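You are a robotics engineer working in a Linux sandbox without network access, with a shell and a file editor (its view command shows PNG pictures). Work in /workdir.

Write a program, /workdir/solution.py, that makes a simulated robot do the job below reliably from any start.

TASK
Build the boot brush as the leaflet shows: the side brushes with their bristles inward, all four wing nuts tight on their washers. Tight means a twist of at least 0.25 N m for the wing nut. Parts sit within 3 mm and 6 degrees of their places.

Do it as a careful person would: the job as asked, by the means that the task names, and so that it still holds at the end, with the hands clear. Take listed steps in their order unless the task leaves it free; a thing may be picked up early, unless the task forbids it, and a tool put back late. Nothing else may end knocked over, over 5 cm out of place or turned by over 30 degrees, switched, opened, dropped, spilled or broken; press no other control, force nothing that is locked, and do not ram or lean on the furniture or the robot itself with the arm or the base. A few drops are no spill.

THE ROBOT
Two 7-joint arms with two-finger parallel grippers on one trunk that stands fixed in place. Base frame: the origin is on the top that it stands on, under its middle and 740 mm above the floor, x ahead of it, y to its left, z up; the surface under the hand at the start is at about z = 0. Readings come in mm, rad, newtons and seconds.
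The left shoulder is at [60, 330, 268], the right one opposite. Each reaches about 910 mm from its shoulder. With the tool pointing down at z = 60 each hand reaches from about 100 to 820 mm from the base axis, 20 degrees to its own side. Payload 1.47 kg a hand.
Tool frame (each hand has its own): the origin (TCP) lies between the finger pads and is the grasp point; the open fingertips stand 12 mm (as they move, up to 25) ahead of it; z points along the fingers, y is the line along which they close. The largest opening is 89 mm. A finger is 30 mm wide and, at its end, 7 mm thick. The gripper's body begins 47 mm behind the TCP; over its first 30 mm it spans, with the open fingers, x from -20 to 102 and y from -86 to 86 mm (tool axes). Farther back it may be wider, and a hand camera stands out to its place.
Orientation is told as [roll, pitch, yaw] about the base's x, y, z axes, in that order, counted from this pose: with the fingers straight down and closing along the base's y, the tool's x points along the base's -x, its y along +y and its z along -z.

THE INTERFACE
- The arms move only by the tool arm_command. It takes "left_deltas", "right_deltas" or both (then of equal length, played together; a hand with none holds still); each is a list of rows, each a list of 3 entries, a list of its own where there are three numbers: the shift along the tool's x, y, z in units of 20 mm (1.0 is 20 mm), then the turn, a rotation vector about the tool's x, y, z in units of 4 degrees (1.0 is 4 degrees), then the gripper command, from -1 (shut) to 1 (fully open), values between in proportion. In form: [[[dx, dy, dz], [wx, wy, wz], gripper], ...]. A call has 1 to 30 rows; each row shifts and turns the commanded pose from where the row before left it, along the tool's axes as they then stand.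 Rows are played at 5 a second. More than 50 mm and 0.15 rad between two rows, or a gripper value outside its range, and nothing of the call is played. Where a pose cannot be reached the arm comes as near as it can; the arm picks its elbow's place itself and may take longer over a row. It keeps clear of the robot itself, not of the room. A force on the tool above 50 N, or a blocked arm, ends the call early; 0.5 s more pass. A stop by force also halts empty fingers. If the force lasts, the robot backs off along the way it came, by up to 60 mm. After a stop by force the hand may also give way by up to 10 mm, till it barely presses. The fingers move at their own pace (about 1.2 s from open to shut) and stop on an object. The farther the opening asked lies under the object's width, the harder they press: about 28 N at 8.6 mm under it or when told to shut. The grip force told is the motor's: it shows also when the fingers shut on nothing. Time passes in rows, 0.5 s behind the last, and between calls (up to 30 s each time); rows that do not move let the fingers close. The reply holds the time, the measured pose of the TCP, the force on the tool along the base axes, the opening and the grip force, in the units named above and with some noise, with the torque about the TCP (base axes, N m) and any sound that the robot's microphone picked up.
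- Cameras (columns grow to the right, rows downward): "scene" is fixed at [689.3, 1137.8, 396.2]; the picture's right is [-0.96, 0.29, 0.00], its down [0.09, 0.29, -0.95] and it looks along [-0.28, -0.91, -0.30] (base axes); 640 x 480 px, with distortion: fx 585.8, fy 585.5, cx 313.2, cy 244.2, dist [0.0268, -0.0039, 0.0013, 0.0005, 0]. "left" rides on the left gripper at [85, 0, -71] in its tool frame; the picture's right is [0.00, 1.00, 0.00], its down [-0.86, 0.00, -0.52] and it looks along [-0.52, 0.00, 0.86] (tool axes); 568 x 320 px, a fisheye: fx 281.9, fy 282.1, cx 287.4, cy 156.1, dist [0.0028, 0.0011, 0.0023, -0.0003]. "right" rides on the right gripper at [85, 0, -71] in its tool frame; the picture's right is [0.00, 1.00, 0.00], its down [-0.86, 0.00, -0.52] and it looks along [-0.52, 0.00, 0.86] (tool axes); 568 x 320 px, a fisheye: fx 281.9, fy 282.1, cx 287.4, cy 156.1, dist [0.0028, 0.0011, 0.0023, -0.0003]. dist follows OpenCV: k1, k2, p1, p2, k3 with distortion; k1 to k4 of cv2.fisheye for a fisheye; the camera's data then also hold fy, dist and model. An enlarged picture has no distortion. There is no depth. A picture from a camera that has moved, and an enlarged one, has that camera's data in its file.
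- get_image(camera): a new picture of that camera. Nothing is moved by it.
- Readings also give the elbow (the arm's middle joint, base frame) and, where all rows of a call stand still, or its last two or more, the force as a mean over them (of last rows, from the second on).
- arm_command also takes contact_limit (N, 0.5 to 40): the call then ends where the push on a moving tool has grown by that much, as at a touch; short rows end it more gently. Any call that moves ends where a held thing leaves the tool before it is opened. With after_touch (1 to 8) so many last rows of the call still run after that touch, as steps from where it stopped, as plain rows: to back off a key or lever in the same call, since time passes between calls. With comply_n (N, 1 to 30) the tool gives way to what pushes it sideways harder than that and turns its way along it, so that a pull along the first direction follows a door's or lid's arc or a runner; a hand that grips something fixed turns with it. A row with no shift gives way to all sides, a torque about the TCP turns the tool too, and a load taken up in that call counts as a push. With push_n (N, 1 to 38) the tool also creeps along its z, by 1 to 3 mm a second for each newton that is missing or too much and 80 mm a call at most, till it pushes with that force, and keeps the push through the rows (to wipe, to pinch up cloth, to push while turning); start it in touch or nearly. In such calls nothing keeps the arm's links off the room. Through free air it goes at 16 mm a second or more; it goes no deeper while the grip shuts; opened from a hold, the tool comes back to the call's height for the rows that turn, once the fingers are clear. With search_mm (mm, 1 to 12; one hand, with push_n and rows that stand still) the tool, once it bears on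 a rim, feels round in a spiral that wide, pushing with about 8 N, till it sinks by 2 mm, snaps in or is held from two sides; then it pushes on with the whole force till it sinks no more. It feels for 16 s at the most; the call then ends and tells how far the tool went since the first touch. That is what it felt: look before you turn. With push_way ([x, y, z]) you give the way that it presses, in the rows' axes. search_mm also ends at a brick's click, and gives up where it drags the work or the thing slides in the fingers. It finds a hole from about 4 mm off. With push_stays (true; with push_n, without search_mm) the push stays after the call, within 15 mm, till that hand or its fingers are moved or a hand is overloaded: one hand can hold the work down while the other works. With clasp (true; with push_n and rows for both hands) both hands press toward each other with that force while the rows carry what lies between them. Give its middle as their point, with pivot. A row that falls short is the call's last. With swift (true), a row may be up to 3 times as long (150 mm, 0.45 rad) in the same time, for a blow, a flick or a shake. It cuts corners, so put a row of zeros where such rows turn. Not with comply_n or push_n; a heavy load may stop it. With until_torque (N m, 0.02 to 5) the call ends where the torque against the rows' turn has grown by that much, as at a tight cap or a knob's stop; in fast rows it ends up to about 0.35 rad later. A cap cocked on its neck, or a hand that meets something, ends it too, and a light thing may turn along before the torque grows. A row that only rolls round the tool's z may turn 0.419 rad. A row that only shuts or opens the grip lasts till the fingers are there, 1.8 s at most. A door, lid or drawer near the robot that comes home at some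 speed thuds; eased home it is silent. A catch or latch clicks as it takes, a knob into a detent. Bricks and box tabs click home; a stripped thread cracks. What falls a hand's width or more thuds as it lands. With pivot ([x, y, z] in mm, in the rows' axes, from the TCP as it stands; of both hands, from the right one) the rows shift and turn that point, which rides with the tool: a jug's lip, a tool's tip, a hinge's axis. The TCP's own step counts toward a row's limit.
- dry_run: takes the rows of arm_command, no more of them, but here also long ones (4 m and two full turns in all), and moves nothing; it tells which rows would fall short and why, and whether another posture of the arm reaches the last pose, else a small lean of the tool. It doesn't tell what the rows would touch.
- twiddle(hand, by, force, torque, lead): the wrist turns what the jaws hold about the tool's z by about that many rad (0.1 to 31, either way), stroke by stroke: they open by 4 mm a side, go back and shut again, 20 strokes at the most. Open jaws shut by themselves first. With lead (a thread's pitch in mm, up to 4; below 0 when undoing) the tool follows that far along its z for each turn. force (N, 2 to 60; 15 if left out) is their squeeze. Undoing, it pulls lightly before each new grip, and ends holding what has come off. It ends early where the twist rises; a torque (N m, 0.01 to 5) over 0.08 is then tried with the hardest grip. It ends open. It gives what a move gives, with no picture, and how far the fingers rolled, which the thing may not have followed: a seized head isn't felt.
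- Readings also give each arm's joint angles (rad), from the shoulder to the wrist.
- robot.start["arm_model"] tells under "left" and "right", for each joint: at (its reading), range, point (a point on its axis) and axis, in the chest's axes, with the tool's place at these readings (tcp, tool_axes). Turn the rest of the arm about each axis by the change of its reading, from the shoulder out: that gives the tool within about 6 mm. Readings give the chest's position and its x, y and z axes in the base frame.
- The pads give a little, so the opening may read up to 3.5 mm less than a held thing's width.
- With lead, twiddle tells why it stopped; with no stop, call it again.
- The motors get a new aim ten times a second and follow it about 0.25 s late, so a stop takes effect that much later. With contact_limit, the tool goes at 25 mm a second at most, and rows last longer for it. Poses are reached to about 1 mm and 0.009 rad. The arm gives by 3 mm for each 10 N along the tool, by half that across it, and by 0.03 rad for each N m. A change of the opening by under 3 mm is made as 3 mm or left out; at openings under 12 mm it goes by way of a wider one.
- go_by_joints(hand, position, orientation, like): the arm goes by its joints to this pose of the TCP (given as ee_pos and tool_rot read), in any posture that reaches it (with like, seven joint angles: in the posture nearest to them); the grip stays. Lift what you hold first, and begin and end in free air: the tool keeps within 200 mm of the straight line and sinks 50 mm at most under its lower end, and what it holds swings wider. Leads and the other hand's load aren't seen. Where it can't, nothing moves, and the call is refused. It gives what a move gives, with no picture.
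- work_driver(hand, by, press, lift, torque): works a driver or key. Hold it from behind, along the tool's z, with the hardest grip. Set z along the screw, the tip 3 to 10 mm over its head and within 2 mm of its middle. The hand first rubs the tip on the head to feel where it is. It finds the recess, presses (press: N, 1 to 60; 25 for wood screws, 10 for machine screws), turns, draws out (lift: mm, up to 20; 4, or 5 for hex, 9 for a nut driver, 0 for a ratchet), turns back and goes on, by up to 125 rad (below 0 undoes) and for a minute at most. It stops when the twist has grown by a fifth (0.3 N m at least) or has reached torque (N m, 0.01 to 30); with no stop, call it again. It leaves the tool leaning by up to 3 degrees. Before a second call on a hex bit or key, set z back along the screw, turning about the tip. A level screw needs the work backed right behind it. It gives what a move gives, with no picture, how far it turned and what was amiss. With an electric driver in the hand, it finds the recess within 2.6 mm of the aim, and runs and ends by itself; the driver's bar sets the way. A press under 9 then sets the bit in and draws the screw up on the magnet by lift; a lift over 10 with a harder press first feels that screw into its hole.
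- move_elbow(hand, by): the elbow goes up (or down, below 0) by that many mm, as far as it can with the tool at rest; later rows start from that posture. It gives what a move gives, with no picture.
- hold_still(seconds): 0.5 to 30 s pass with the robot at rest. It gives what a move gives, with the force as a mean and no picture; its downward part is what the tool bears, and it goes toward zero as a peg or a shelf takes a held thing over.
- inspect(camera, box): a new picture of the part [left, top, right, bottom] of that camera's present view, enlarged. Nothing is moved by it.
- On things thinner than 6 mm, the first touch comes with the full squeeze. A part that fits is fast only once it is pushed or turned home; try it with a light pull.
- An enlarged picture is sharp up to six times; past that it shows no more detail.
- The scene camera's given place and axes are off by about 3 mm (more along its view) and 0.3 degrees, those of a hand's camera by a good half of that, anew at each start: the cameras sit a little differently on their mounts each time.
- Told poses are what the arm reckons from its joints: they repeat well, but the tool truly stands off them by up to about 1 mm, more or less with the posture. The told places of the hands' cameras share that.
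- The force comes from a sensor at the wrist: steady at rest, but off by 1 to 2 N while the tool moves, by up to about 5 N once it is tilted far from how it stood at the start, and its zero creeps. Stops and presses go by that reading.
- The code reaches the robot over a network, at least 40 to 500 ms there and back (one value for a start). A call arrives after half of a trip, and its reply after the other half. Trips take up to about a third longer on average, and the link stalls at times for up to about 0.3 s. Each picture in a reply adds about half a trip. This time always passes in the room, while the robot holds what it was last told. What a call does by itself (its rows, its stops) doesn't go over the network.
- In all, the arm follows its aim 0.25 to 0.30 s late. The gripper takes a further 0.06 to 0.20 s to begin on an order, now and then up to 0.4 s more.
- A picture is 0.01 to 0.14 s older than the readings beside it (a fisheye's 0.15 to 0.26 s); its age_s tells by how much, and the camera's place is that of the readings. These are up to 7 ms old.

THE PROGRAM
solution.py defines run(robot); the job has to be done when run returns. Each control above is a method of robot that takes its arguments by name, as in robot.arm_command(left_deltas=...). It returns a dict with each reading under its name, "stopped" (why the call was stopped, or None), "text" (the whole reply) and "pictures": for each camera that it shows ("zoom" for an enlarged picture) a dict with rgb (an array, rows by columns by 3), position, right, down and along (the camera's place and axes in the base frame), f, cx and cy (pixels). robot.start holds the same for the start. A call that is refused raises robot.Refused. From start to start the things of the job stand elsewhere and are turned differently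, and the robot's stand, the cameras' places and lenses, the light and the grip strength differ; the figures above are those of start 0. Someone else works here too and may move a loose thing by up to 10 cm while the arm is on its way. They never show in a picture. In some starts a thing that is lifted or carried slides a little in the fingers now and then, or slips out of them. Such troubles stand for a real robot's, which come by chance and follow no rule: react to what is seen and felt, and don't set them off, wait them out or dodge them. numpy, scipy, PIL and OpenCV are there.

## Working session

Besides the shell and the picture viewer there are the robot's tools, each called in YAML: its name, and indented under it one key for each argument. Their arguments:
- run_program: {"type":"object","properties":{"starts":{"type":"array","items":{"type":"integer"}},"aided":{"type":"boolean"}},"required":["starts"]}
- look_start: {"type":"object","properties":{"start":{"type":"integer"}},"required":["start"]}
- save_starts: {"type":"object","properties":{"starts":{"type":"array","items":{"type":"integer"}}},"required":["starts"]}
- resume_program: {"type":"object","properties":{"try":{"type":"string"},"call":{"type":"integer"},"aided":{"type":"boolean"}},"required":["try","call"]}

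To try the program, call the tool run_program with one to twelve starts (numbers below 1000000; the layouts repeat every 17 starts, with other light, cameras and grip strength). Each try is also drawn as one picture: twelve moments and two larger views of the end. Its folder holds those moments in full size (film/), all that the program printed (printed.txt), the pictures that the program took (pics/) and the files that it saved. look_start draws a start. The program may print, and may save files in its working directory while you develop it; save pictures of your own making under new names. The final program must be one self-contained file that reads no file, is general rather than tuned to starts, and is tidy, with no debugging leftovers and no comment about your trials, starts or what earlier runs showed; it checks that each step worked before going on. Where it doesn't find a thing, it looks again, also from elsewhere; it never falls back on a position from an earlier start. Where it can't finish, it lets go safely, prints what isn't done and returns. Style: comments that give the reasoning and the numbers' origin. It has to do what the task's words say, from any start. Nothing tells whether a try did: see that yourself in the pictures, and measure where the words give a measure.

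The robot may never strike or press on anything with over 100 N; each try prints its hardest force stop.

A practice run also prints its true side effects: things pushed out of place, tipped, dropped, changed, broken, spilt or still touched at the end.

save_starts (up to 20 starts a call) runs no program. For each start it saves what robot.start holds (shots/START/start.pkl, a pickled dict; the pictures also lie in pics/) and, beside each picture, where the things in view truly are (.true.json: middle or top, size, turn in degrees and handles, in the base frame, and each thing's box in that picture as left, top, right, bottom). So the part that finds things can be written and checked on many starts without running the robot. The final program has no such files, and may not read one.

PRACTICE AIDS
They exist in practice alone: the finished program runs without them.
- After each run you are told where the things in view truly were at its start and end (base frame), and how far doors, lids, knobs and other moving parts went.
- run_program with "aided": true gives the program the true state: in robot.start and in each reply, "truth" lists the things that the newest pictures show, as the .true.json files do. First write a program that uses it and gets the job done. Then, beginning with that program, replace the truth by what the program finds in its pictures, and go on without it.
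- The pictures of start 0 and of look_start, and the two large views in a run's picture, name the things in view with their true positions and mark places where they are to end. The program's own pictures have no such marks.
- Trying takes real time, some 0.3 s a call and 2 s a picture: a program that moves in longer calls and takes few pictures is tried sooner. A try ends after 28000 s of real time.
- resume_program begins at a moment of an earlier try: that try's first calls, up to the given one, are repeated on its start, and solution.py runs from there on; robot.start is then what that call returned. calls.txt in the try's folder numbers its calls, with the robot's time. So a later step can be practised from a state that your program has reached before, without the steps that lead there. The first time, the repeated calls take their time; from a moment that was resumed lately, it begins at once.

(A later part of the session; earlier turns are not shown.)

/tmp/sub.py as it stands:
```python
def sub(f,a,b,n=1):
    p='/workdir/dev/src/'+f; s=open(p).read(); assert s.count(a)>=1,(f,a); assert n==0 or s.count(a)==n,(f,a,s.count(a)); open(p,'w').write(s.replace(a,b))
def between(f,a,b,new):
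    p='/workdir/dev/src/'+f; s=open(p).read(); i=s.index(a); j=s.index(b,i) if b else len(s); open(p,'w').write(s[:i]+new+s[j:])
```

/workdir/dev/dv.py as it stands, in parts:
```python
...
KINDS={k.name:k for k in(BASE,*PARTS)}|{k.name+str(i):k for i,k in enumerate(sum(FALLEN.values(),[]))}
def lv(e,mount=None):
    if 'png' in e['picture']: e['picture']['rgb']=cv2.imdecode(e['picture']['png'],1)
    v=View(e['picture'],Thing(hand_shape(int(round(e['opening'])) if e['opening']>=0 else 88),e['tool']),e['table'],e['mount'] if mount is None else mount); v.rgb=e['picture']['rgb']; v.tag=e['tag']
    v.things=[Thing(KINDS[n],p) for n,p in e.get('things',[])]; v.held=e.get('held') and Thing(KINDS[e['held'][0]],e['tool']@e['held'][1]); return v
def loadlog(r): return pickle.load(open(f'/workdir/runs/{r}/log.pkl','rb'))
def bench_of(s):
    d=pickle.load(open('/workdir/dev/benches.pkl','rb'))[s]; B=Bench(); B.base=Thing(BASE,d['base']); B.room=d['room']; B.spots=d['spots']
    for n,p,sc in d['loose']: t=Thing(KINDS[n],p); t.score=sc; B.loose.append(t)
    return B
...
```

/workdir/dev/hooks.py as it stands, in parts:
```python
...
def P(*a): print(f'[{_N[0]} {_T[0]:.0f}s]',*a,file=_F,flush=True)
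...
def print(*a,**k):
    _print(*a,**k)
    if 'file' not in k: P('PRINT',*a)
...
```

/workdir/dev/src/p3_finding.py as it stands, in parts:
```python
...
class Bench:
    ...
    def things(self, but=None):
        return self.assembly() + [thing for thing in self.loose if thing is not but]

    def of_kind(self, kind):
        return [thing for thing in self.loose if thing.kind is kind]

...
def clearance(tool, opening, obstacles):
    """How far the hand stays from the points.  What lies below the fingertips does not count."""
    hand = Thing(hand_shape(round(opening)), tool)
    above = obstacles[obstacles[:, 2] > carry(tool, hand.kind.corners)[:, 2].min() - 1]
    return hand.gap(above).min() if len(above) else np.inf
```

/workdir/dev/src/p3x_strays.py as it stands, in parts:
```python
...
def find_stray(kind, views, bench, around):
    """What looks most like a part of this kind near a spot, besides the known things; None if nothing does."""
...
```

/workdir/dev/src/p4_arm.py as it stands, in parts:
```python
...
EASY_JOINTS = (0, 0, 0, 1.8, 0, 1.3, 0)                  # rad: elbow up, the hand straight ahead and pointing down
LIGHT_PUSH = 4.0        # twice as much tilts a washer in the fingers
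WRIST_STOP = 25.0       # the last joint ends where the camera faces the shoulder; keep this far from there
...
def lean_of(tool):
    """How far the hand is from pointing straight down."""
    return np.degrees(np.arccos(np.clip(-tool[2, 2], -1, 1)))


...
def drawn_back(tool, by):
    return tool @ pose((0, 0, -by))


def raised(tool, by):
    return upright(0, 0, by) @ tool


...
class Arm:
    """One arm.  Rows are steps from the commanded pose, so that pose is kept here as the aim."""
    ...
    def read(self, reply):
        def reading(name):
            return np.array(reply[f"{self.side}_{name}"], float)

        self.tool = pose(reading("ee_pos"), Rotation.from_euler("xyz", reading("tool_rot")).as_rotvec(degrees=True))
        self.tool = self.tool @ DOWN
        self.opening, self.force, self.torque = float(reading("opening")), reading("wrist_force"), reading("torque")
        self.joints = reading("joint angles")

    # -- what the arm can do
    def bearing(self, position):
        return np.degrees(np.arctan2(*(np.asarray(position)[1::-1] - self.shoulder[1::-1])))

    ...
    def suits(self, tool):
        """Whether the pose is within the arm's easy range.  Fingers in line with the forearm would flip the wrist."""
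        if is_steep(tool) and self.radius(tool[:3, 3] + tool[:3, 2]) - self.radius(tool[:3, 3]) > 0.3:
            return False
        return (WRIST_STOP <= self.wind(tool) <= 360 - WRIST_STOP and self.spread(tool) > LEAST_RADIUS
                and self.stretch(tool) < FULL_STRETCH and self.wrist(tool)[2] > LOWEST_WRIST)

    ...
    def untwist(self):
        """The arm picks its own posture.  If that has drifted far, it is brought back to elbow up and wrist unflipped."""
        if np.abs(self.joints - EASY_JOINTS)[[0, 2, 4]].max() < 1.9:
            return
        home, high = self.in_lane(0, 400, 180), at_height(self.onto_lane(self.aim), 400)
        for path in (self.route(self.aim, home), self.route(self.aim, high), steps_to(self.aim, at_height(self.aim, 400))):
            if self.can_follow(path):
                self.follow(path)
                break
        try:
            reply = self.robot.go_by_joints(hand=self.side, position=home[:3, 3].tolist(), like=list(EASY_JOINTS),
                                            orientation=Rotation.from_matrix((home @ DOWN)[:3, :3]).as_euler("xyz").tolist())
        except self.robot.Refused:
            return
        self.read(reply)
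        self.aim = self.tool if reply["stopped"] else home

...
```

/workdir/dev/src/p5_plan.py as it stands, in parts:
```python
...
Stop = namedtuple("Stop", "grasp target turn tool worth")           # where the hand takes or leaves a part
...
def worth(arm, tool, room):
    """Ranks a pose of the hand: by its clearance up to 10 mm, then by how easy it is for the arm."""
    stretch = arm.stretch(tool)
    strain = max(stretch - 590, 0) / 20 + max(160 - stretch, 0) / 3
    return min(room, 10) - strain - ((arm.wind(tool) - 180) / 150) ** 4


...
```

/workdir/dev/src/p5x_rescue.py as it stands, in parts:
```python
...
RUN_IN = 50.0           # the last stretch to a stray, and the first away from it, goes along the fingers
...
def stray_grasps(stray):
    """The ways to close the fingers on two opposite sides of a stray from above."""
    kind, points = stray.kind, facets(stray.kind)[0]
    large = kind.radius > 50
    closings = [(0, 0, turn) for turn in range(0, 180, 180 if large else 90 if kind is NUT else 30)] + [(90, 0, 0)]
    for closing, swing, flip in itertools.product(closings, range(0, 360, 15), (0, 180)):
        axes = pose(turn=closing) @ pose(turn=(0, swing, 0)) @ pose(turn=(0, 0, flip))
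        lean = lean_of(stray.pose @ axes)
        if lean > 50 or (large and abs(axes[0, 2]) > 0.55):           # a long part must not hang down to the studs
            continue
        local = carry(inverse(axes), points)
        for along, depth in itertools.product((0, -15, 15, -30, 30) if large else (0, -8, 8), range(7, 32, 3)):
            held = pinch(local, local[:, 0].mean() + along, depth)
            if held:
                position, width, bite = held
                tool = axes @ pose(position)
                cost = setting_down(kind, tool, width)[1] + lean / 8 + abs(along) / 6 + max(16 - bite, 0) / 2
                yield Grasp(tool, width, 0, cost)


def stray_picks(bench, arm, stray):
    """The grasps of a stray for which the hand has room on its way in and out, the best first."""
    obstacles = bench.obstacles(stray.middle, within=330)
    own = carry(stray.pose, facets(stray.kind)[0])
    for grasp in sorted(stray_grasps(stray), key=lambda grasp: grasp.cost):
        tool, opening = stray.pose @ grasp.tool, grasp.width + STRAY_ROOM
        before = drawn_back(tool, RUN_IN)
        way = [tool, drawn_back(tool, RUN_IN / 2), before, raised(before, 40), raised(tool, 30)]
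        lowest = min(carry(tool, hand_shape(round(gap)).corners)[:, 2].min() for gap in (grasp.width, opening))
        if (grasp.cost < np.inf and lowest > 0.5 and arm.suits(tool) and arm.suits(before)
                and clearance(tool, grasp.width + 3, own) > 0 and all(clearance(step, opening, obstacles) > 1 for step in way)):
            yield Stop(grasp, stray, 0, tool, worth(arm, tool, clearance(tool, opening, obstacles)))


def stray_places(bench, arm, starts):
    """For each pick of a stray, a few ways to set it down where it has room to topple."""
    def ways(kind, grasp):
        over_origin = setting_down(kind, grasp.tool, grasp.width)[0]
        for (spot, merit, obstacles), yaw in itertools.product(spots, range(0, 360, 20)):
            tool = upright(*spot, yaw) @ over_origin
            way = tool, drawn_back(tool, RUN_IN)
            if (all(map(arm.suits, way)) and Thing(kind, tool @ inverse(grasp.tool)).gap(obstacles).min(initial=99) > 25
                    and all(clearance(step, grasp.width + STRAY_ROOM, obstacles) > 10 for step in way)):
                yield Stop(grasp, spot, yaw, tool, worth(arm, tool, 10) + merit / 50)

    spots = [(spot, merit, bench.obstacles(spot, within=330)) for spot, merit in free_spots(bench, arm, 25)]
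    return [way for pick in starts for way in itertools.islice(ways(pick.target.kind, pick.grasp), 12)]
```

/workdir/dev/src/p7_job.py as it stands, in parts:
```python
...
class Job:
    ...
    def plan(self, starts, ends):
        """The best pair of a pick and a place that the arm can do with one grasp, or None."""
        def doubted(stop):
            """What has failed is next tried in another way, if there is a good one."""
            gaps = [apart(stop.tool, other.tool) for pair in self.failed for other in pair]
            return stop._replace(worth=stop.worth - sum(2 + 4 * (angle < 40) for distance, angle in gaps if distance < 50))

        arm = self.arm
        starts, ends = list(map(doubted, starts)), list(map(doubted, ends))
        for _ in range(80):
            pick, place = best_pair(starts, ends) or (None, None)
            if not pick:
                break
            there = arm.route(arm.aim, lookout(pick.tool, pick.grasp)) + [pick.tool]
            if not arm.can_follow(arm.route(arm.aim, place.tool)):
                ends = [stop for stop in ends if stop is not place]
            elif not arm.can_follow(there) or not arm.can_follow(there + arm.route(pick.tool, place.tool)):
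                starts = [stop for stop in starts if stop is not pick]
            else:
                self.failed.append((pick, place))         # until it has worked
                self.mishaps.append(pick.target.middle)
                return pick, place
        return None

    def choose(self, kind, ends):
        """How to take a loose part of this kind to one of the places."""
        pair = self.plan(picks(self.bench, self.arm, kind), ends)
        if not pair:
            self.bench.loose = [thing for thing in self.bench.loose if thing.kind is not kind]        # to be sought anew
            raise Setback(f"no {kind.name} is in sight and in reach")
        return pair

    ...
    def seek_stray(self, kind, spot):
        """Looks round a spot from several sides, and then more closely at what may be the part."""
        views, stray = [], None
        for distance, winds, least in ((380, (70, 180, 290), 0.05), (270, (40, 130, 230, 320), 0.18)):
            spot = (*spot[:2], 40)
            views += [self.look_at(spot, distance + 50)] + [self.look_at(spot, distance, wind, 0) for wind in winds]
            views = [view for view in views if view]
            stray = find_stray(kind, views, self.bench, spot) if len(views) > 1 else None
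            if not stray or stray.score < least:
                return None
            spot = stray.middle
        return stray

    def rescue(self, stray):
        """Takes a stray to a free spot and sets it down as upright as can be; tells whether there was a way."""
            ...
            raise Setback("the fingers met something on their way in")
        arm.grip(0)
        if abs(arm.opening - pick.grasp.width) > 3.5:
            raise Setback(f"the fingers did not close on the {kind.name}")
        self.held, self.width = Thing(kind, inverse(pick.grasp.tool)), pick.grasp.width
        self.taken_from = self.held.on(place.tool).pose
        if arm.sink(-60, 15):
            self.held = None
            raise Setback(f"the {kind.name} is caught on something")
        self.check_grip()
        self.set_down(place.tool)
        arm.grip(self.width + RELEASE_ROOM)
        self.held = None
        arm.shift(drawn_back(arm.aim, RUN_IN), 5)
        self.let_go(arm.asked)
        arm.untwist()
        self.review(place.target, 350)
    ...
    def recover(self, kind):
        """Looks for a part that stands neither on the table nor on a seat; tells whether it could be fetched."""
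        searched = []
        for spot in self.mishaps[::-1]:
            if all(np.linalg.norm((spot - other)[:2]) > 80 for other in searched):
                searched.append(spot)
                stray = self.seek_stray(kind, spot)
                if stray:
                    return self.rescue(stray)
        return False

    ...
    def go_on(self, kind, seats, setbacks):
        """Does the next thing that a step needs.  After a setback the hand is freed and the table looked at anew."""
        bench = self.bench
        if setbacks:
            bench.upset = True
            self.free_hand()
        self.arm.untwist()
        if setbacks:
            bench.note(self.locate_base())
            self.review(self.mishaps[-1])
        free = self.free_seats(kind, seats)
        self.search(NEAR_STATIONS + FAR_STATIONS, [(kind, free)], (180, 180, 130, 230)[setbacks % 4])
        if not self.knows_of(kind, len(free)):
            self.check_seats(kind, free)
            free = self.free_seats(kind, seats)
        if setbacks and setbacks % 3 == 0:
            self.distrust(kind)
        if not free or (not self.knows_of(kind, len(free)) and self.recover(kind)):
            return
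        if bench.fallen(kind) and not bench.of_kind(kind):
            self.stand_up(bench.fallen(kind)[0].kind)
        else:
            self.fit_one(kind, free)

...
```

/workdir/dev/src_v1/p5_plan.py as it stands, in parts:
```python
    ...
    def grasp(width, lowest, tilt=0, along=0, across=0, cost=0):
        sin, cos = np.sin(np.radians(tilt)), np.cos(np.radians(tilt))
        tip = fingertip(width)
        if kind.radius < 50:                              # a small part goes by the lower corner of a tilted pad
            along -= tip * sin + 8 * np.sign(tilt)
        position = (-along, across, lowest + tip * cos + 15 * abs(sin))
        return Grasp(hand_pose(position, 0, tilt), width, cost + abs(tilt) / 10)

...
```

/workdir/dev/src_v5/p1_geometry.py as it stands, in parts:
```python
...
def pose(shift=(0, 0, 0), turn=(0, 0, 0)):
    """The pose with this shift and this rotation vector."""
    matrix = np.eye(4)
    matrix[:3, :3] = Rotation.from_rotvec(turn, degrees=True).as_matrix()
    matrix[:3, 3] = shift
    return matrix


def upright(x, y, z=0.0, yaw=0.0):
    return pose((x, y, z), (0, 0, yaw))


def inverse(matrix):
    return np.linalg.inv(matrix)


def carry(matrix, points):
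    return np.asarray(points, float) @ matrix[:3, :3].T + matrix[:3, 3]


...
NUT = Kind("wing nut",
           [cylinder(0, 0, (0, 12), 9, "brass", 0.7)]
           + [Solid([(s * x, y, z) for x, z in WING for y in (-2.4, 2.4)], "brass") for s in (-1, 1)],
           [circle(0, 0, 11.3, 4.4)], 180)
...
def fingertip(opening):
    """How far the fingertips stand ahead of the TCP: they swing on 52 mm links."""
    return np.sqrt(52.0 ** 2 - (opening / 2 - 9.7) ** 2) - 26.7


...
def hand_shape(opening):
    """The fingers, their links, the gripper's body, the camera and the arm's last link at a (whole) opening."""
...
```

```bash
cd /workdir && cat > /tmp/e.py <<'E'
exec(open('/tmp/sub.py').read())
f='p4_arm.py'
sub(f,'''        self.joints = reading("joint angles")
''','''        self.joints, self.elbow = reading("joint angles"), reading("elbow")
''')
sub(f,'''        if np.abs(self.joints - EASY_JOINTS)[[0, 2, 4]].max() < 1.9:
''','''        aside = carry(upright(0, 0, 0, -self.bearing(self.tool[:3, 3])), self.elbow - self.shoulder)[1]
        if abs(aside) < ELBOW_ASIDE and np.abs(self.joints - EASY_JOINTS)[[0, 2, 4]].max() < 1.9:
''')
sub(f,'''LIGHT_PUSH = 4.0 ''','''ELBOW_ASIDE = 150.0     # half the upper arm's length; from farther out the forearm may sink down to the work
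LIGHT_PUSH = 4.0 ''')
f='p7_job.py'
sub(f,'''        arm = self.arm
        starts, ends = list(map''','''        arm = self.arm
        arm.untwist()
        starts, ends = list(map''')
sub(f,'''        if not pair:
            self.bench.loose''','''        if not pair:
            self.mishaps += [thing.middle for thing in self.bench.of_kind(kind)]
            self.bench.loose''')
sub(f,'''        views, stray = [], None
''','''        views, stray = [], None
        self.arm.untwist()
''')
sub(f,'''                if stray:
                    return self.rescue(stray)
''','''                if stray and self.rescue(stray):
                    return True
''')
sub(f,'is caught on something','could not be lifted out')
sub(f,'''        if setbacks and setbacks % 3 == 0:''','''        elif setbacks and setbacks % 3 == 0:''')
f='p5x_rescue.py'
sub(f,'''    closings = [(0, 0, turn) for turn in range(0, 180, 180 if large else 90 if kind is NUT else 30)] + [(90, 0, 0)]
''','''    closings = [(0, 0, turn) for turn in range(0, 180, 180 if large else 90 if kind is NUT else 30)]
    if kind is not NUT:                                  # on its top and underside; a nut's wings would tip it over
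        closings.append((90, 0, 0))
''')
between(f,'        before = drawn_back(tool, RUN_IN)\n','def stray_places','''        # The fingertips feel their way in, so they may meet what the stray lies on a little early.
        near, before = drawn_back(tool, 3), drawn_back(tool, RUN_IN)
        way = [near, drawn_back(tool, RUN_IN / 2), before, raised(before, 40), raised(tool, 30)]
        lowest = min(carry(near, hand_shape(round(gap)).corners)[:, 2].min() for gap in (grasp.width, opening))
        if (grasp.cost < np.inf and lowest > 1 and arm.suits(tool) and arm.suits(before)
                and clearance(tool, grasp.width + 3, own) > 0 and all(clearance(step, opening, obstacles) > 1 for step in way)):
            yield Stop(grasp, stray, 0, tool, worth(arm, tool, clearance(near, opening, obstacles)))


''')
E
python3 /tmp/e.py; cat > dev/tresc2.py <<'E'
exec(open('/workdir/dev/dv.py').read())
class R: start=pickle.load(open(sorted(glob.glob('/workdir/shots/*/start.pkl'))[0],'rb'))
def one(c):
    s,n,a,b,at=c; L=loadlog(f'040_start{s}'); vs=[lv(e) for e in L[a:b+1]]; k=KINDS[n]; B=bench_of(s%17); B.things=lambda but=None:vs[0].things; B.base=vs[0].things[0]
    st=find_stray(k,vs,B,at); arm=Arm(R,'left'); P=list(itertools.islice(stray_picks(B,arm,st),20))
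    return f'{c[:3]} {carry(inverse(B.base.pose),st.middle).round()} {np.degrees(np.arccos(st.pose[2,2])):.0f} n={len(P)} '+' '.join(f'[w{p.grasp.width:.0f} l{lean_of(p.tool):.0f} c{p.grasp.cost:.0f} v{p.worth:.0f} z{carry(p.tool,(0,0,fingertip(p.grasp.width)))[2]:.0f}]' for p in P[:4])
from multiprocessing import Pool
print('\n'.join(Pool(2).map(one,eval(sys.argv[1]),1)))
E
python3 dev/tresc2.py "[(6,'washer',214,222,(430,372)),(6,'washer',256,264,(430,372)),(7,'washer',214,222,(377,154)),(7,'washer',87,95,(406,385)),(7,'washer',294,302,(406,385)),(6,'washer',87,95,(307,216)),(10,'wing nut',100,108,(433,308)),(10,'wing nut',231,239,(327,202)),(11,'wing nut',111,119,(328,203)),(9,'wing nut',434,442,(494,579))]"
```

```text
(6, 'washer', 214) [126.  34.  27.] 5 n=4 [w24 l11 c9 v1 z22] [w24 l11 c9 v2 z22] [w24 l41 c17 v0 z30] [w24 l41 c17 v1 z30]
(6, 'washer', 256) [126.  34.  26.] 1 n=6 [w24 l15 c8 v1 z23] [w24 l15 c8 v1 z23] [w24 l15 c10 v1 z21] [w24 l15 c10 v1 z21]
(7, 'washer', 214) [-69. -61. 105.] 171 n=0 
(7, 'washer', 87) [115.  81.  28.] 162 n=0 
(7, 'washer', 294) [115.  81.  28.] 168 n=0 
(6, 'washer', 87) [-73.  24.  35.] 92 n=0 
(10, 'wing nut', 100) [73. -9. 31.] 122 n=0 
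(10, 'wing nut', 231) [-73.  14.  35.] 79 n=0 
(11, 'wing nut', 111) [-73.  19.  31.] 121 n=0 
(9, 'wing nut', 434) [314. 166.   9.] 89 n=0 
```

```bash
cd /workdir && cat dev/src/p*.py > solution.py && python3 -m py_compile solution.py; python3 -m pyflakes solution.py; awk 'length>130{print FILENAME": "FNR": "length}' solution.py; wc -l solution.py; grep -n -i -E "truth|open\(|pickle|start [0-9]|trial|earlier run" solution.py; python3 - <<'E'
import ast,re
src=open('/workdir/solution.py').read(); t=ast.parse(src)
names=[n.name for n in ast.walk(t) if isinstance(n,(ast.FunctionDef,ast.ClassDef))]
for n in t.body:
    if isinstance(n,ast.Assign):
        names+=[x.id for x in ast.walk(n.targets[0]) if isinstance(x,ast.Name)]
print('unused:',[n for n in set(names) if len(re.findall(r'\b'+n+r'\b',src))<2])
E
cp -r dev/src dev/src_v6; cp solution.py dev/final_041.py; md5sum solution.py
```

```text
2060 solution.py
unused: []
53d46985ec25c6176ae8fd6f1b02f938  solution.py
python3.13: No module named pyflakes
```

run_program:
  starts: [112,113,114,115,116,117,118,119,120,121,122,123]

```text
start 112: the program ran to its end; ended at 1855 s after 1098 calls; force stops 0; side effects: none; picture: runs/041_start112/film.png
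truly, at the start (base frame, mm): boot brush base middle [382.0, 253.0, 66.0], turned -126.0 degrees; sole brush middle [526.0, 401.0, 22.0], turned -130.0 degrees; mud scraper middle [578.0, 445.0, 20.0], turned -135.0 degrees; side brush middle [743.0, 303.0, 25.0], turned 57.0 degrees; sole brush middle [241.0, 117.0, 22.0], turned -137.0 degrees; mud scraper middle [139.0, 102.0, 20.0], turned -133.0 degrees; side brush middle [322.0, -53.0, 25.0], turned 45.0 degrees; green spacer middle [617.0, 313.0, 18.0], turned -126.0 degrees; thick washer middle [482.0, 549.0, 4.0], turned -142.0 degrees; green spacer middle [627.0, 219.0, 18.0], turned -127.0 degrees; thick washer middle [582.0, 535.0, 4.0], turned -112.0 degrees; green spacer middle [335.0, 41.0, 18.0], turned -120.0 degrees; thick washer middle [35.0, 149.0, 4.0], turned -97.0 degrees; green spacer middle [307.0, 9.0, 18.0], turned -136.0 degrees; thick washer middle [236.0, 34.0, 4.0], turned -126.0 degrees; wing nut middle [716.0, 385.0, 11.0], turned -145.0 degrees
truly, at the end (base frame, mm): boot brush base middle [382.0, 253.0, 66.0], turned -126.0 degrees; sole brush middle [361.0, 224.0, 44.0], turned -126.0 degrees; mud scraper middle [323.0, 172.0, 42.0], turned -126.0 degrees; side brush middle [444.0, 207.0, 83.0], turned 54.0 degrees; sole brush middle [404.0, 282.0, 44.0], turned -126.0 degrees; mud scraper middle [441.0, 334.0, 42.0], turned 54.0 degrees; side brush middle [319.0, 300.0, 83.0], turned -126.0 degrees; green spacer middle [512.0, 276.0, 40.0], turned -152.0 degrees; thick washer middle [251.0, 231.0, 112.0], turned 167.0 degrees; green spacer middle [399.0, 122.0, 40.0], turned -144.0 degrees; thick washer middle [400.0, 122.0, 112.0], turned -163.0 degrees; green spacer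 middle [364.0, 384.0, 40.0], turned 12.0 degrees; thick washer middle [363.0, 385.0, 112.0], turned 62.0 degrees; green spacer middle [251.0, 231.0, 40.0], turned -129.0 degrees; thick washer middle [513.0, 275.0, 112.0], turned -90.0 degrees; wing nut middle [364.0, 384.0, 127.0], turned -82.0 degrees
Trying again: the arm stopped in row 22 (left hand): the held thing left the tool; the commanded pose is now the measured one.
Trying again: the arm stopped in row 8 (left hand): the held thing left the tool; the commanded pose is now the measured one.
The boot brush is built and its wing nuts are tight.

start 113: the program ran to its end; ended at 1693 s after 1011 calls; force stops 0; side effects: none; picture: runs/041_start113/film.png
truly, at the start (base frame, mm): boot brush base middle [394.0, 241.0, 66.0], turned -136.0 degrees; sole brush middle [517.0, 392.0, 22.0], turned -144.0 degrees; mud scraper middle [554.0, 466.0, 20.0], turned -140.0 degrees; side brush middle [634.0, 219.0, 25.0], turned 48.0 degrees; sole brush middle [196.0, 142.0, 22.0], turned -132.0 degrees; mud scraper middle [146.0, 100.0, 20.0], turned -137.0 degrees; side brush middle [388.0, -27.0, 25.0], turned 39.0 degrees; green spacer middle [597.0, 321.0, 18.0], turned -153.0 degrees; thick washer middle [542.0, 575.0, 4.0], turned -141.0 degrees; green spacer middle [643.0, 387.0, 18.0], turned -143.0 degrees; thick washer middle [461.0, 517.0, 4.0], turned -127.0 degrees; green spacer middle [321.0, 35.0, 18.0], turned -132.0 degrees; thick washer middle [122.0, 217.0, 4.0], turned -124.0 degrees; green spacer middle [282.0, -12.0, 18.0], turned -106.0 degrees; thick washer middle [128.0, 0.0, 4.0], turned -138.0 degrees; wing nut middle [728.0, 366.0, 11.0], turned -134.0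 degrees
truly, at the end (base frame, mm): boot brush base middle [394.0, 241.0, 66.0], turned -136.0 degrees; sole brush middle [369.0, 215.0, 44.0], turned -136.0 degrees; mud scraper middle [324.0, 171.0, 42.0], turned -135.0 degrees; side brush middle [340.0, 296.0, 83.0], turned -136.0 degrees; sole brush middle [421.0, 266.0, 44.0], turned -136.0 degrees; mud scraper middle [466.0, 310.0, 42.0], turned -135.0 degrees; side brush middle [449.0, 186.0, 83.0], turned 44.0 degrees; green spacer middle [262.0, 240.0, 40.0], turned 159.0 degrees; thick washer middle [391.0, 109.0, 112.0], turned 158.0 degrees; green spacer middle [390.0, 109.0, 40.0], turned 169.0 degrees; thick washer middle [262.0, 241.0, 112.0], turned 172.0 degrees; green spacer middle [398.0, 373.0, 40.0], turned -55.0 degrees; thick washer middle [398.0, 374.0, 112.0], turned -42.0 degrees; green spacer middle [527.0, 241.0, 40.0], turned -83.0 degrees; thick washer middle [527.0, 241.0, 112.0], turned -144.0 degrees; wing nut middle [262.0, 240.0, 127.0], turned -116.0 degrees
The boot brush is built and its wing nuts are tight.

start 114: the program ran to its end; ended at 1849 s after 1010 calls; force stops 0; side effects: none; picture: runs/041_start114/film.png
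truly, at the start (base frame, mm): boot brush base middle [395.0, 249.0, 66.0], turned -139.0 degrees; sole brush middle [507.0, 423.0, 22.0], turned -130.0 degrees; mud scraper middle [586.0, 449.0, 20.0], turned -136.0 degrees; side brush middle [690.0, 314.0, 25.0], turned 45.0 degrees; sole brush middle [194.0, 167.0, 22.0], turned -139.0 degrees; mud scraper middle [184.0, 62.0, 20.0], turned -137.0 degrees; side brush middle [372.0, -86.0, 25.0], turned 72.0 degrees; green spacer middle [595.0, 202.0, 18.0], turned -101.0 degrees; thick washer middle [494.0, 554.0, 4.0], turned -116.0 degrees; green spacer middle [607.0, 341.0, 18.0], turned -115.0 degrees; thick washer middle [625.0, 509.0, 4.0], turned -146.0 degrees; green spacer middle [284.0, 73.0, 18.0], turned -162.0 degrees; thick washer middle [70.0, 165.0, 4.0], turned -105.0 degrees; green spacer middle [319.0, 42.0, 18.0], turned -107.0 degrees; thick washer middle [102.0, 20.0, 4.0], turned -138.0 degrees; wing nut middle [691.0, 467.0, 11.0], turned -145.0 degrees
truly, at the end (base frame, mm): boot brush base middle [395.0, 249.0, 66.0], turned -139.0 degrees; sole brush middle [368.0, 225.0, 44.0], turned -139.0 degrees; mud scraper middle [471.0, 314.0, 42.0], turned -139.0 degrees; side brush middle [446.0, 191.0, 83.0], turned 41.0 degrees; sole brush middle [422.0, 272.0, 44.0], turned -139.0 degrees; mud scraper middle [319.0, 184.0, 42.0], turned -139.0 degrees; side brush middle [345.0, 308.0, 83.0], turned -139.0 degrees; green spacer middle [527.0, 241.0, 40.0], turned -162.0 degrees; thick washer middle [407.0, 381.0, 112.0], turned -120.0 degrees; green spacer middle [407.0, 381.0, 40.0], turned -72.0 degrees; thick washer middle [263.0, 257.0, 112.0], turned 164.0 degrees; green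 spacer middle [262.0, 257.0, 40.0], turned -166.0 degrees; thick washer middle [528.0, 241.0, 112.0], turned -49.0 degrees; green spacer middle [383.0, 117.0, 40.0], turned -119.0 degrees; thick washer middle [383.0, 117.0, 112.0], turned -52.0 degrees; wing nut middle [383.0, 117.0, 127.0], turned -124.0 degrees
The boot brush is built and its wing nuts are tight.

start 115: the program ran to its end; ended at 1695 s after 1027 calls; force stops 0; side effects: none; picture: runs/041_start115/film.png
truly, at the start (base frame, mm): boot brush base middle [383.0, 248.0, 66.0], turned -135.0 degrees; sole brush middle [519.0, 376.0, 22.0], turned -131.0 degrees; mud scraper middle [560.0, 457.0, 20.0], turned -140.0 degrees; side brush middle [681.0, 325.0, 25.0], turned 44.0 degrees; sole brush middle [247.0, 101.0, 22.0], turned -136.0 degrees; mud scraper middle [187.0, 79.0, 20.0], turned -136.0 degrees; side brush middle [339.0, -43.0, 25.0], turned 41.0 degrees; green spacer middle [601.0, 323.0, 18.0], turned -132.0 degrees; thick washer middle [635.0, 396.0, 4.0], turned -118.0 degrees; green spacer middle [598.0, 197.0, 18.0], turned -171.0 degrees; thick washer middle [559.0, 548.0, 4.0], turned -134.0 degrees; green spacer middle [447.0, 92.0, 18.0], turned -136.0 degrees; thick washer middle [66.0, 162.0, 4.0], turned -109.0 degrees; green spacer middle [306.0, 21.0, 18.0], turned -106.0 degrees; thick washer middle [78.0, 80.0, 4.0], turned -115.0 degrees; wing nut middle [671.0, 479.0, 11.0], turned -111.0 degrees
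truly, at the end (base frame, mm): boot brush base middle [383.0, 248.0, 66.0], turned -136.0 degrees; sole brush middle [408.0, 273.0, 44.0], turned -136.0 degrees; mud scraper middle [311.0, 178.0, 42.0], turned -136.0 degrees; side brush middle [437.0, 192.0, 83.0], turned 44.0 degrees; sole brush middle [357.0, 223.0, 44.0], turned -136.0 degrees; mud scraper middle [454.0, 318.0, 42.0], turned -136.0 degrees; side brush middle [328.0, 303.0, 83.0], turned -136.0 degrees; green spacer middle [515.0, 248.0, 40.0], turned -127.0 degrees; thick washer middle [515.0, 248.0, 112.0], turned -149.0 degrees; green spacer middle [379.0, 117.0, 40.0], turned 132.0 degrees; thick washer middle [250.0, 248.0, 112.0], turned 165.0 degrees; green spacer middle [251.0, 248.0, 40.0], turned -113.0 degrees; thick washer middle [386.0, 380.0, 112.0], turned 10.0 degrees; green spacer middle [387.0, 380.0, 40.0], turned -13.0 degrees; thick washer middle [379.0, 116.0, 112.0], turned -56.0 degrees; wing nut middle [386.0, 380.0, 127.0], turned -82.0 degrees
The boot brush is built and its wing nuts are tight.

start 116: the program ran to its end; ended at 1787 s after 1055 calls; force stops 0; side effects: none; picture: runs/041_start116/film.png
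truly, at the start (base frame, mm): boot brush base middle [383.0, 257.0, 66.0], turned -136.0 degrees; sole brush middle [464.0, 461.0, 22.0], turned -136.0 degrees; mud scraper middle [562.0, 461.0, 20.0], turned -129.0 degrees; side brush middle [679.0, 314.0, 25.0], turned 45.0 degrees; sole brush middle [204.0, 167.0, 22.0], turned -144.0 degrees; mud scraper middle [178.0, 76.0, 20.0], turned -132.0 degrees; side brush middle [382.0, 10.0, 25.0], turned 43.0 degrees; green spacer middle [552.0, 376.0, 18.0], turned -130.0 degrees; thick washer middle [507.0, 602.0, 4.0], turned -150.0 degrees; green spacer middle [613.0, 336.0, 18.0], turned -118.0 degrees; thick washer middle [600.0, 520.0, 4.0], turned -108.0 degrees; green spacer middle [257.0, 74.0, 18.0], turned -121.0 degrees; thick washer middle [41.0, 123.0, 4.0], turned -128.0 degrees; green spacer middle [284.0, 107.0, 18.0], turned -123.0 degrees; thick washer middle [285.0, 28.0, 4.0], turned -144.0 degrees; wing nut middle [721.0, 450.0, 11.0], turned -143.0 degrees
truly, at the end (base frame, mm): boot brush base middle [382.0, 257.0, 66.0], turned -136.0 degrees; sole brush middle [357.0, 232.0, 44.0], turned -136.0 degrees; mud scraper middle [311.0, 187.0, 42.0], turned -136.0 degrees; side brush middle [329.0, 313.0, 83.0], turned -136.0 degrees; sole brush middle [409.0, 282.0, 44.0], turned -136.0 degrees; mud scraper middle [455.0, 326.0, 42.0], turned -136.0 degrees; side brush middle [437.0, 201.0, 83.0], turned 44.0 degrees; green spacer middle [378.0, 125.0, 40.0], turned -176.0 degrees; thick washer middle [388.0, 389.0, 112.0], turned -153.0 degrees; green spacer middle [388.0, 389.0, 40.0], turned -40.0 degrees; thick washer middle [378.0, 124.0, 112.0], turned -154.0 degrees; green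 spacer middle [515.0, 256.0, 40.0], turned -87.0 degrees; thick washer middle [515.0, 256.0, 112.0], turned -69.0 degrees; green spacer middle [250.0, 257.0, 40.0], turned -122.0 degrees; thick washer middle [250.0, 258.0, 112.0], turned -108.0 degrees; wing nut middle [378.0, 125.0, 127.0], turned -123.0 degrees
Trying again: the arm stopped in row 6 (left hand): the held thing left the tool; the commanded pose is now the measured one.
The boot brush is built and its wing nuts are tight.

start 117: the program ran to its end; ended at 1934 s after 1096 calls; force stops 0; side effects: none; picture: runs/041_start117/film.png
truly, at the start (base frame, mm): boot brush base middle [396.0, 259.0, 66.0], turned -131.0 degrees; sole brush middle [474.0, 446.0, 22.0], turned -138.0 degrees; mud scraper middle [574.0, 443.0, 20.0], turned -142.0 degrees; side brush middle [608.0, 235.0, 25.0], turned 43.0 degrees; sole brush middle [214.0, 140.0, 22.0], turned -130.0 degrees; mud scraper middle [193.0, 64.0, 20.0], turned -136.0 degrees; side brush middle [299.0, -70.0, 25.0], turned 44.0 degrees; green spacer middle [571.0, 335.0, 18.0], turned -126.0 degrees; thick washer middle [456.0, 547.0, 4.0], turned -128.0 degrees; green spacer middle [628.0, 343.0, 18.0], turned -141.0 degrees; thick washer middle [500.0, 509.0, 4.0], turned -96.0 degrees; green spacer middle [406.0, 41.0, 18.0], turned -140.0 degrees; thick washer middle [102.0, 172.0, 4.0], turned -148.0 degrees; green spacer middle [312.0, 25.0, 18.0], turned -150.0 degrees; thick washer middle [125.0, 69.0, 4.0], turned -134.0 degrees; wing nut middle [551.0, 379.0, 11.0], turned -149.0 degrees
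truly, at the end (base frame, mm): boot brush base middle [396.0, 259.0, 66.0], turned -131.0 degrees; sole brush middle [420.0, 286.0, 44.0], turned -131.0 degrees; mud scraper middle [462.0, 334.0, 42.0], turned -131.0 degrees; side brush middle [337.0, 310.0, 83.0], turned -131.0 degrees; sole brush middle [372.0, 231.0, 44.0], turned -131.0 degrees; mud scraper middle [330.0, 183.0, 42.0], turned -131.0 degrees; side brush middle [454.0, 207.0, 83.0], turned 49.0 degrees; green spacer middle [403.0, 127.0, 40.0], turned -170.0 degrees; thick washer middle [528.0, 269.0, 112.0], turned -63.0 degrees; green spacer middle [264.0, 249.0, 40.0], turned 152.0 degrees; thick washer middle [403.0, 126.0, 112.0], turned -137.0 degrees; green spacer middle [528.0, 269.0, 40.0], turned -119.0 degrees; thick washer middle [390.0, 392.0, 112.0], turned -39.0 degrees; green spacer middle [390.0, 391.0, 40.0], turned -50.0 degrees; thick washer middle [264.0, 249.0, 112.0], turned -86.0 degrees; wing nut middle [264.0, 248.0, 127.0], turned -112.0 degrees
Trying again: the fingers met something on their way down.
Trying again: the arm stopped in row 6 (left hand): the held thing left the tool; the commanded pose is now the measured one.
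Trying again: the wing nut is not seen in the hand as it was taken.
Trying again: the arm stopped in row 5 (left hand): the held thing left the tool; the commanded pose is now the measured one.
Trying again: the fingers did not close on the fallen wing nut.
Trying again: the left arm fell short of its aim.
Trying again: the left arm fell short of its aim.
Trying again: the left arm fell short of its aim.
Trying again: the left arm fell short of its aim.
Trying again: the left arm fell short of its aim.
Trying again: the left arm fell short of its aim.
Trying again: the left arm fell short of its aim.
Trying again: the left arm fell short of its aim.
Trying again: the left arm fell short of its aim.
Trying again: the left arm fell short of its aim.
Trying again: the left arm fell short of its aim.
Stopped: too many tries at a wing nut have failed.
Not done: 1 x wing nut to fit, 1 x wing nut to tighten.

start 118: the program ran to its end; ended at 2302 s after 1243 calls; force stops 0; side effects: none; picture: runs/041_start118/film.png
truly, at the start (base frame, mm): boot brush base middle [407.0, 230.0, 66.0], turned -135.0 degrees; sole brush middle [498.0, 430.0, 22.0], turned -127.0 degrees; mud scraper middle [529.0, 498.0, 20.0], turned -139.0 degrees; side brush middle [689.0, 320.0, 25.0], turned 49.0 degrees; sole brush middle [188.0, 164.0, 22.0], turned -144.0 degrees; mud scraper middle [180.0, 68.0, 20.0], turned -128.0 degrees; side brush middle [379.0, -114.0, 25.0], turned 80.0 degrees; green spacer middle [588.0, 200.0, 18.0], turned -139.0 degrees; thick washer middle [572.0, 544.0, 4.0], turned -160.0 degrees; green spacer middle [597.0, 380.0, 18.0], turned -140.0 degrees; thick washer middle [533.0, 587.0, 4.0], turned -105.0 degrees; green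 spacer middle [253.0, 92.0, 18.0], turned -108.0 degrees; thick washer middle [77.0, 124.0, 4.0], turned -169.0 degrees; green spacer middle [320.0, 7.0, 18.0], turned -116.0 degrees; thick washer middle [133.0, 32.0, 4.0], turned -111.0 degrees; wing nut middle [709.0, 462.0, 11.0], turned -136.0 degrees
truly, at the end (base frame, mm): boot brush base middle [406.0, 230.0, 66.0], turned -135.0 degrees; sole brush middle [381.0, 204.0, 44.0], turned 45.0 degrees; mud scraper middle [477.0, 300.0, 42.0], turned -135.0 degrees; side brush middle [351.0, 285.0, 83.0], turned -135.0 degrees; sole brush middle [432.0, 255.0, 44.0], turned -135.0 degrees; mud scraper middle [336.0, 159.0, 42.0], turned -135.0 degrees; side brush middle [461.0, 176.0, 83.0], turned 45.0 degrees; green spacer middle [409.0, 363.0, 40.0], turned -102.0 degrees; thick washer middle [273.0, 228.0, 112.0], turned 141.0 degrees; green spacer middle [404.0, 98.0, 40.0], turned 170.0 degrees; thick washer middle [540.0, 231.0, 112.0], turned -165.0 degrees; green spacer middle [274.0, 228.0, 40.0], turned -117.0 degrees; thick washer middle [408.0, 362.0, 112.0], turned -149.0 degrees; green spacer middle [539.0, 232.0, 40.0], turned -123.0 degrees; thick washer middle [404.0, 98.0, 112.0], turned -67.0 degrees; wing nut middle [409.0, 362.0, 127.0], turned -82.0 degrees
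Trying again: the arm stopped in row 5 (left hand): the held thing left the tool; the commanded pose is now the measured one.
Trying again: the arm stopped in row 6 (left hand): the held thing left the tool; the commanded pose is now the measured one.
Trying again: the left arm fell short of its aim.
Trying again: the arm stopped in row 27 (left hand): the held thing left the tool; the commanded pose is now the measured one.
Trying again: the wing nut is not seen in the hand as it was taken.
The boot brush is built and its wing nuts are tight.

start 119: the program ran to its end; ended at 1757 s after 1105 calls; force stops 0; side effects: none; picture: runs/041_start119/film.png
truly, at the start (base frame, mm): boot brush base middle [407.0, 230.0, 66.0], turned -135.0 degrees; sole brush middle [540.0, 398.0, 22.0], turned -136.0 degrees; mud scraper middle [571.0, 452.0, 20.0], turned -132.0 degrees; side brush middle [701.0, 326.0, 25.0], turned 46.0 degrees; sole brush middle [249.0, 109.0, 22.0], turned -129.0 degrees; mud scraper middle [117.0, 125.0, 20.0], turned -133.0 degrees; side brush middle [317.0, -91.0, 25.0], turned 41.0 degrees; green spacer middle [587.0, 189.0, 18.0], turned -129.0 degrees; thick washer middle [506.0, 547.0, 4.0], turned -132.0 degrees; green spacer middle [626.0, 331.0, 18.0], turned -157.0 degrees; thick washer middle [606.0, 528.0, 4.0], turned -127.0 degrees; green spacer middle [435.0, 40.0, 18.0], turned -122.0 degrees; thick washer middle [107.0, 50.0, 4.0], turned -125.0 degrees; green spacer middle [281.0, -5.0, 18.0], turned -111.0 degrees; thick washer middle [145.0, 172.0, 4.0], turned -157.0 degrees; wing nut middle [708.0, 455.0, 11.0], turned -122.0 degrees
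truly, at the end (base frame, mm): boot brush base middle [407.0, 230.0, 66.0], turned -135.0 degrees; sole brush middle [381.0, 204.0, 44.0], turned -135.0 degrees; mud scraper middle [336.0, 159.0, 42.0], turned -135.0 degrees; side brush middle [460.0, 175.0, 83.0], turned 45.0 degrees; sole brush middle [432.0, 256.0, 44.0], turned -135.0 degrees; mud scraper middle [478.0, 300.0, 42.0], turned 45.0 degrees; side brush middle [352.0, 286.0, 83.0], turned -135.0 degrees; green spacer middle [539.0, 232.0, 40.0], turned -173.0 degrees; thick washer middle [274.0, 229.0, 112.0], turned 167.0 degrees; green spacer middle [274.0, 228.0, 40.0], turned -149.0 degrees; thick washer middle [404.0, 98.0, 112.0], turned -173.0 degrees; green spacer middle [403.0, 98.0, 40.0], turned -149.0 degrees; thick washer middle [539.0, 231.0, 112.0], turned -80.0 degrees; green spacer middle [409.0, 363.0, 40.0], turned -9.0 degrees; thick washer middle [409.0, 363.0, 112.0], turned -67.0 degrees; wing nut middle [539.0, 232.0, 127.0], turned -104.0 degrees
Trying again: the fingers did not close on the wing nut.
The boot brush is built and its wing nuts are tight.

start 120: the program ran to its end; ended at 1832 s after 1014 calls; force stops 0; side effects: none; picture: runs/041_start120/film.png
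truly, at the start (base frame, mm): boot brush base middle [407.0, 230.0, 66.0], turned -135.0 degrees; sole brush middle [471.0, 441.0, 22.0], turned -131.0 degrees; mud scraper middle [558.0, 473.0, 20.0], turned -133.0 degrees; side brush middle [706.0, 322.0, 25.0], turned 51.0 degrees; sole brush middle [247.0, 106.0, 22.0], turned -131.0 degrees; mud scraper middle [189.0, 68.0, 20.0], turned -139.0 degrees; side brush middle [303.0, -79.0, 25.0], turned 48.0 degrees; green spacer middle [606.0, 211.0, 18.0], turned -127.0 degrees; thick washer middle [589.0, 574.0, 4.0], turned -113.0 degrees; green spacer middle [533.0, 343.0, 18.0], turned -123.0 degrees; thick washer middle [609.0, 502.0, 4.0], turned -117.0 degrees; green spacer middle [313.0, 34.0, 18.0], turned -146.0 degrees; thick washer middle [99.0, 114.0, 4.0], turned -155.0 degrees; green spacer middle [248.0, -17.0, 18.0], turned -131.0 degrees; thick washer middle [130.0, 58.0, 4.0], turned -146.0 degrees; wing nut middle [685.0, 491.0, 11.0], turned -153.0 degrees
truly, at the end (base frame, mm): boot brush base middle [407.0, 230.0, 66.0], turned -135.0 degrees; sole brush middle [381.0, 205.0, 44.0], turned -135.0 degrees; mud scraper middle [337.0, 159.0, 42.0], turned -135.0 degrees; side brush middle [461.0, 176.0, 83.0], turned 45.0 degrees; sole brush middle [433.0, 255.0, 44.0], turned -135.0 degrees; mud scraper middle [477.0, 301.0, 42.0], turned 45.0 degrees; side brush middle [352.0, 286.0, 83.0], turned -135.0 degrees; green spacer middle [404.0, 98.0, 40.0], turned 169.0 degrees; thick washer middle [539.0, 231.0, 112.0], turned -174.0 degrees; green spacer middle [539.0, 232.0, 40.0], turned -168.0 degrees; thick washer middle [405.0, 98.0, 112.0], turned -162.0 degrees; green spacer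 middle [408.0, 362.0, 40.0], turned -67.0 degrees; thick washer middle [408.0, 363.0, 112.0], turned -49.0 degrees; green spacer middle [275.0, 228.0, 40.0], turned -120.0 degrees; thick washer middle [274.0, 229.0, 112.0], turned -101.0 degrees; wing nut middle [404.0, 98.0, 127.0], turned -129.0 degrees
Trying again: the fingers did not close on the scraper.
The boot brush is built and its wing nuts are tight.

start 121: the program ran to its end; ended at 2030 s after 1086 calls; force stops 0; side effects: none; picture: runs/041_start121/film.png
truly, at the start (base frame, mm): boot brush base middle [386.0, 257.0, 66.0], turned -142.0 degrees; sole brush middle [507.0, 426.0, 22.0], turned -133.0 degrees; mud scraper middle [573.0, 465.0, 20.0], turned -133.0 degrees; side brush middle [717.0, 356.0, 25.0], turned 43.0 degrees; sole brush middle [242.0, 111.0, 22.0], turned -143.0 degrees; mud scraper middle [160.0, 83.0, 20.0], turned -132.0 degrees; side brush middle [332.0, -87.0, 25.0], turned 41.0 degrees; green spacer middle [562.0, 184.0, 18.0], turned -131.0 degrees; thick washer middle [460.0, 540.0, 4.0], turned -100.0 degrees; green spacer middle [622.0, 347.0, 18.0], turned -156.0 degrees; thick washer middle [584.0, 537.0, 4.0], turned -102.0 degrees; green spacer middle [434.0, 45.0, 18.0], turned -137.0 degrees; thick washer middle [55.0, 90.0, 4.0], turned -164.0 degrees; green spacer middle [282.0, -36.0, 18.0], turned -123.0 degrees; thick washer middle [149.0, 172.0, 4.0], turned -162.0 degrees; wing nut middle [669.0, 485.0, 11.0], turned -133.0 degrees
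truly, at the end (base frame, mm): boot brush base middle [386.0, 257.0, 66.0], turned -142.0 degrees; sole brush middle [358.0, 235.0, 44.0], turned -142.0 degrees; mud scraper middle [465.0, 318.0, 42.0], turned 38.0 degrees; side brush middle [434.0, 196.0, 83.0], turned 38.0 degrees; sole brush middle [415.0, 279.0, 44.0], turned -142.0 degrees; mud scraper middle [308.0, 195.0, 42.0], turned -142.0 degrees; side brush middle [338.0, 318.0, 83.0], turned -142.0 degrees; green spacer middle [255.0, 270.0, 40.0], turned -169.0 degrees; thick washer middle [404.0, 388.0, 112.0], turned -107.0 degrees; green spacer middle [404.0, 387.0, 40.0], turned -107.0 degrees; thick washer middle [368.0, 126.0, 112.0], turned -154.0 degrees; green spacer middle [518.0, 244.0, 40.0], turned -169.0 degrees; thick washer middle [254.0, 271.0, 112.0], turned -111.0 degrees; green spacer middle [368.0, 126.0, 40.0], turned -126.0 degrees; thick washer middle [518.0, 243.0, 112.0], turned -142.0 degrees; wing nut middle [404.0, 388.0, 127.0], turned -83.0 degrees
Trying again: the arm stopped in row 11 (left hand): the held thing left the tool; the commanded pose is now the measured one.
The boot brush is built and its wing nuts are tight.

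start 122: the program ran to its end; ended at 1740 s after 1033 calls; force stops 0; side effects: none; picture: runs/041_start122/film.png
truly, at the start (base frame, mm): boot brush base middle [407.0, 230.0, 66.0], turned -135.0 degrees; sole brush middle [501.0, 408.0, 22.0], turned -141.0 degrees; mud scraper middle [528.0, 499.0, 20.0], turned -124.0 degrees; side brush middle [690.0, 314.0, 25.0], turned 45.0 degrees; sole brush middle [240.0, 109.0, 22.0], turned -142.0 degrees; mud scraper middle [187.0, 48.0, 20.0], turned -135.0 degrees; side brush middle [288.0, -78.0, 25.0], turned 46.0 degrees; green spacer middle [588.0, 333.0, 18.0], turned -137.0 degrees; thick washer middle [489.0, 597.0, 4.0], turned -131.0 degrees; green spacer middle [609.0, 366.0, 18.0], turned -136.0 degrees; thick washer middle [571.0, 545.0, 4.0], turned -130.0 degrees; green spacer middle [338.0, 59.0, 18.0], turned -147.0 degrees; thick washer middle [124.0, 184.0, 4.0], turned -138.0 degrees; green spacer middle [413.0, 34.0, 18.0], turned -132.0 degrees; thick washer middle [97.0, 17.0, 4.0], turned -130.0 degrees; wing nut middle [601.0, 432.0, 11.0], turned -142.0 degrees
truly, at the end (base frame, mm): boot brush base middle [406.0, 230.0, 66.0], turned -135.0 degrees; sole brush middle [381.0, 205.0, 44.0], turned -135.0 degrees; mud scraper middle [477.0, 301.0, 42.0], turned -135.0 degrees; side brush middle [462.0, 175.0, 83.0], turned 45.0 degrees; sole brush middle [432.0, 255.0, 44.0], turned -135.0 degrees; mud scraper middle [336.0, 159.0, 42.0], turned -135.0 degrees; side brush middle [351.0, 285.0, 83.0], turned -135.0 degrees; green spacer middle [409.0, 362.0, 40.0], turned -92.0 degrees; thick washer middle [405.0, 97.0, 112.0], turned -176.0 degrees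; green spacer middle [539.0, 231.0, 40.0], turned 136.0 degrees; thick washer middle [274.0, 229.0, 112.0], turned 170.0 degrees; green spacer middle [274.0, 228.0, 40.0], turned -147.0 degrees; thick washer middle [539.0, 231.0, 112.0], turned -46.0 degrees; green spacer middle [404.0, 98.0, 40.0], turned -115.0 degrees; thick washer middle [409.0, 363.0, 112.0], turned -71.0 degrees; wing nut middle [274.0, 228.0, 127.0], turned -113.0 degrees
Trying again: the fingers met something on their way down.
Trying again: the washer is no longer where it was.
The boot brush is built and its wing nuts are tight.

start 123: the program ran to its end; ended at 1610 s after 992 calls; force stops 0; side effects: none; picture: runs/041_start123/film.png
truly, at the start (base frame, mm): boot brush base middle [383.0, 227.0, 66.0], turned -134.0 degrees; sole brush middle [471.0, 430.0, 22.0], turned -114.0 degrees; mud scraper middle [568.0, 449.0, 20.0], turned -134.0 degrees; side brush middle [731.0, 261.0, 25.0], turned 19.0 degrees; sole brush middle [238.0, 114.0, 22.0], turned -136.0 degrees; mud scraper middle [186.0, 64.0, 20.0], turned -132.0 degrees; side brush middle [357.0, -43.0, 25.0], turned 39.0 degrees; green spacer middle [592.0, 271.0, 18.0], turned -159.0 degrees; thick washer middle [575.0, 580.0, 4.0], turned -113.0 degrees; green spacer middle [648.0, 389.0, 18.0], turned -152.0 degrees; thick washer middle [645.0, 515.0, 4.0], turned -160.0 degrees; green spacer middle [313.0, 47.0, 18.0], turned -132.0 degrees; thick washer middle [137.0, 219.0, 4.0], turned -129.0 degrees; green spacer middle [257.0, -6.0, 18.0], turned -135.0 degrees; thick washer middle [92.0, 64.0, 4.0], turned -107.0 degrees; wing nut middle [654.0, 462.0, 11.0], turned -120.0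 degrees
truly, at the end (base frame, mm): boot brush base middle [383.0, 227.0, 66.0], turned -134.0 degrees; sole brush middle [358.0, 202.0, 44.0], turned -134.0 degrees; mud scraper middle [313.0, 155.0, 42.0], turned -134.0 degrees; side brush middle [439.0, 173.0, 83.0], turned 46.0 degrees; sole brush middle [408.0, 253.0, 44.0], turned -135.0 degrees; mud scraper middle [453.0, 298.0, 42.0], turned -134.0 degrees; side brush middle [327.0, 281.0, 83.0], turned -134.0 degrees; green spacer middle [384.0, 359.0, 40.0], turned -114.0 degrees; thick washer middle [250.0, 224.0, 112.0], turned -173.0 degrees; green spacer middle [515.0, 231.0, 40.0], turned 151.0 degrees; thick washer middle [516.0, 230.0, 112.0], turned -159.0 degrees; green spacer middle [382.0, 95.0, 40.0], turned -123.0 degrees; thick washer middle [383.0, 360.0, 112.0], turned -42.0 degrees; green spacer middle [251.0, 223.0, 40.0], turned -112.0 degrees; thick washer middle [383.0, 95.0, 112.0], turned -43.0 degrees; wing nut middle [382.0, 95.0, 127.0], turned -124.0 degrees
The boot brush is built and its wing nuts are tight.
```

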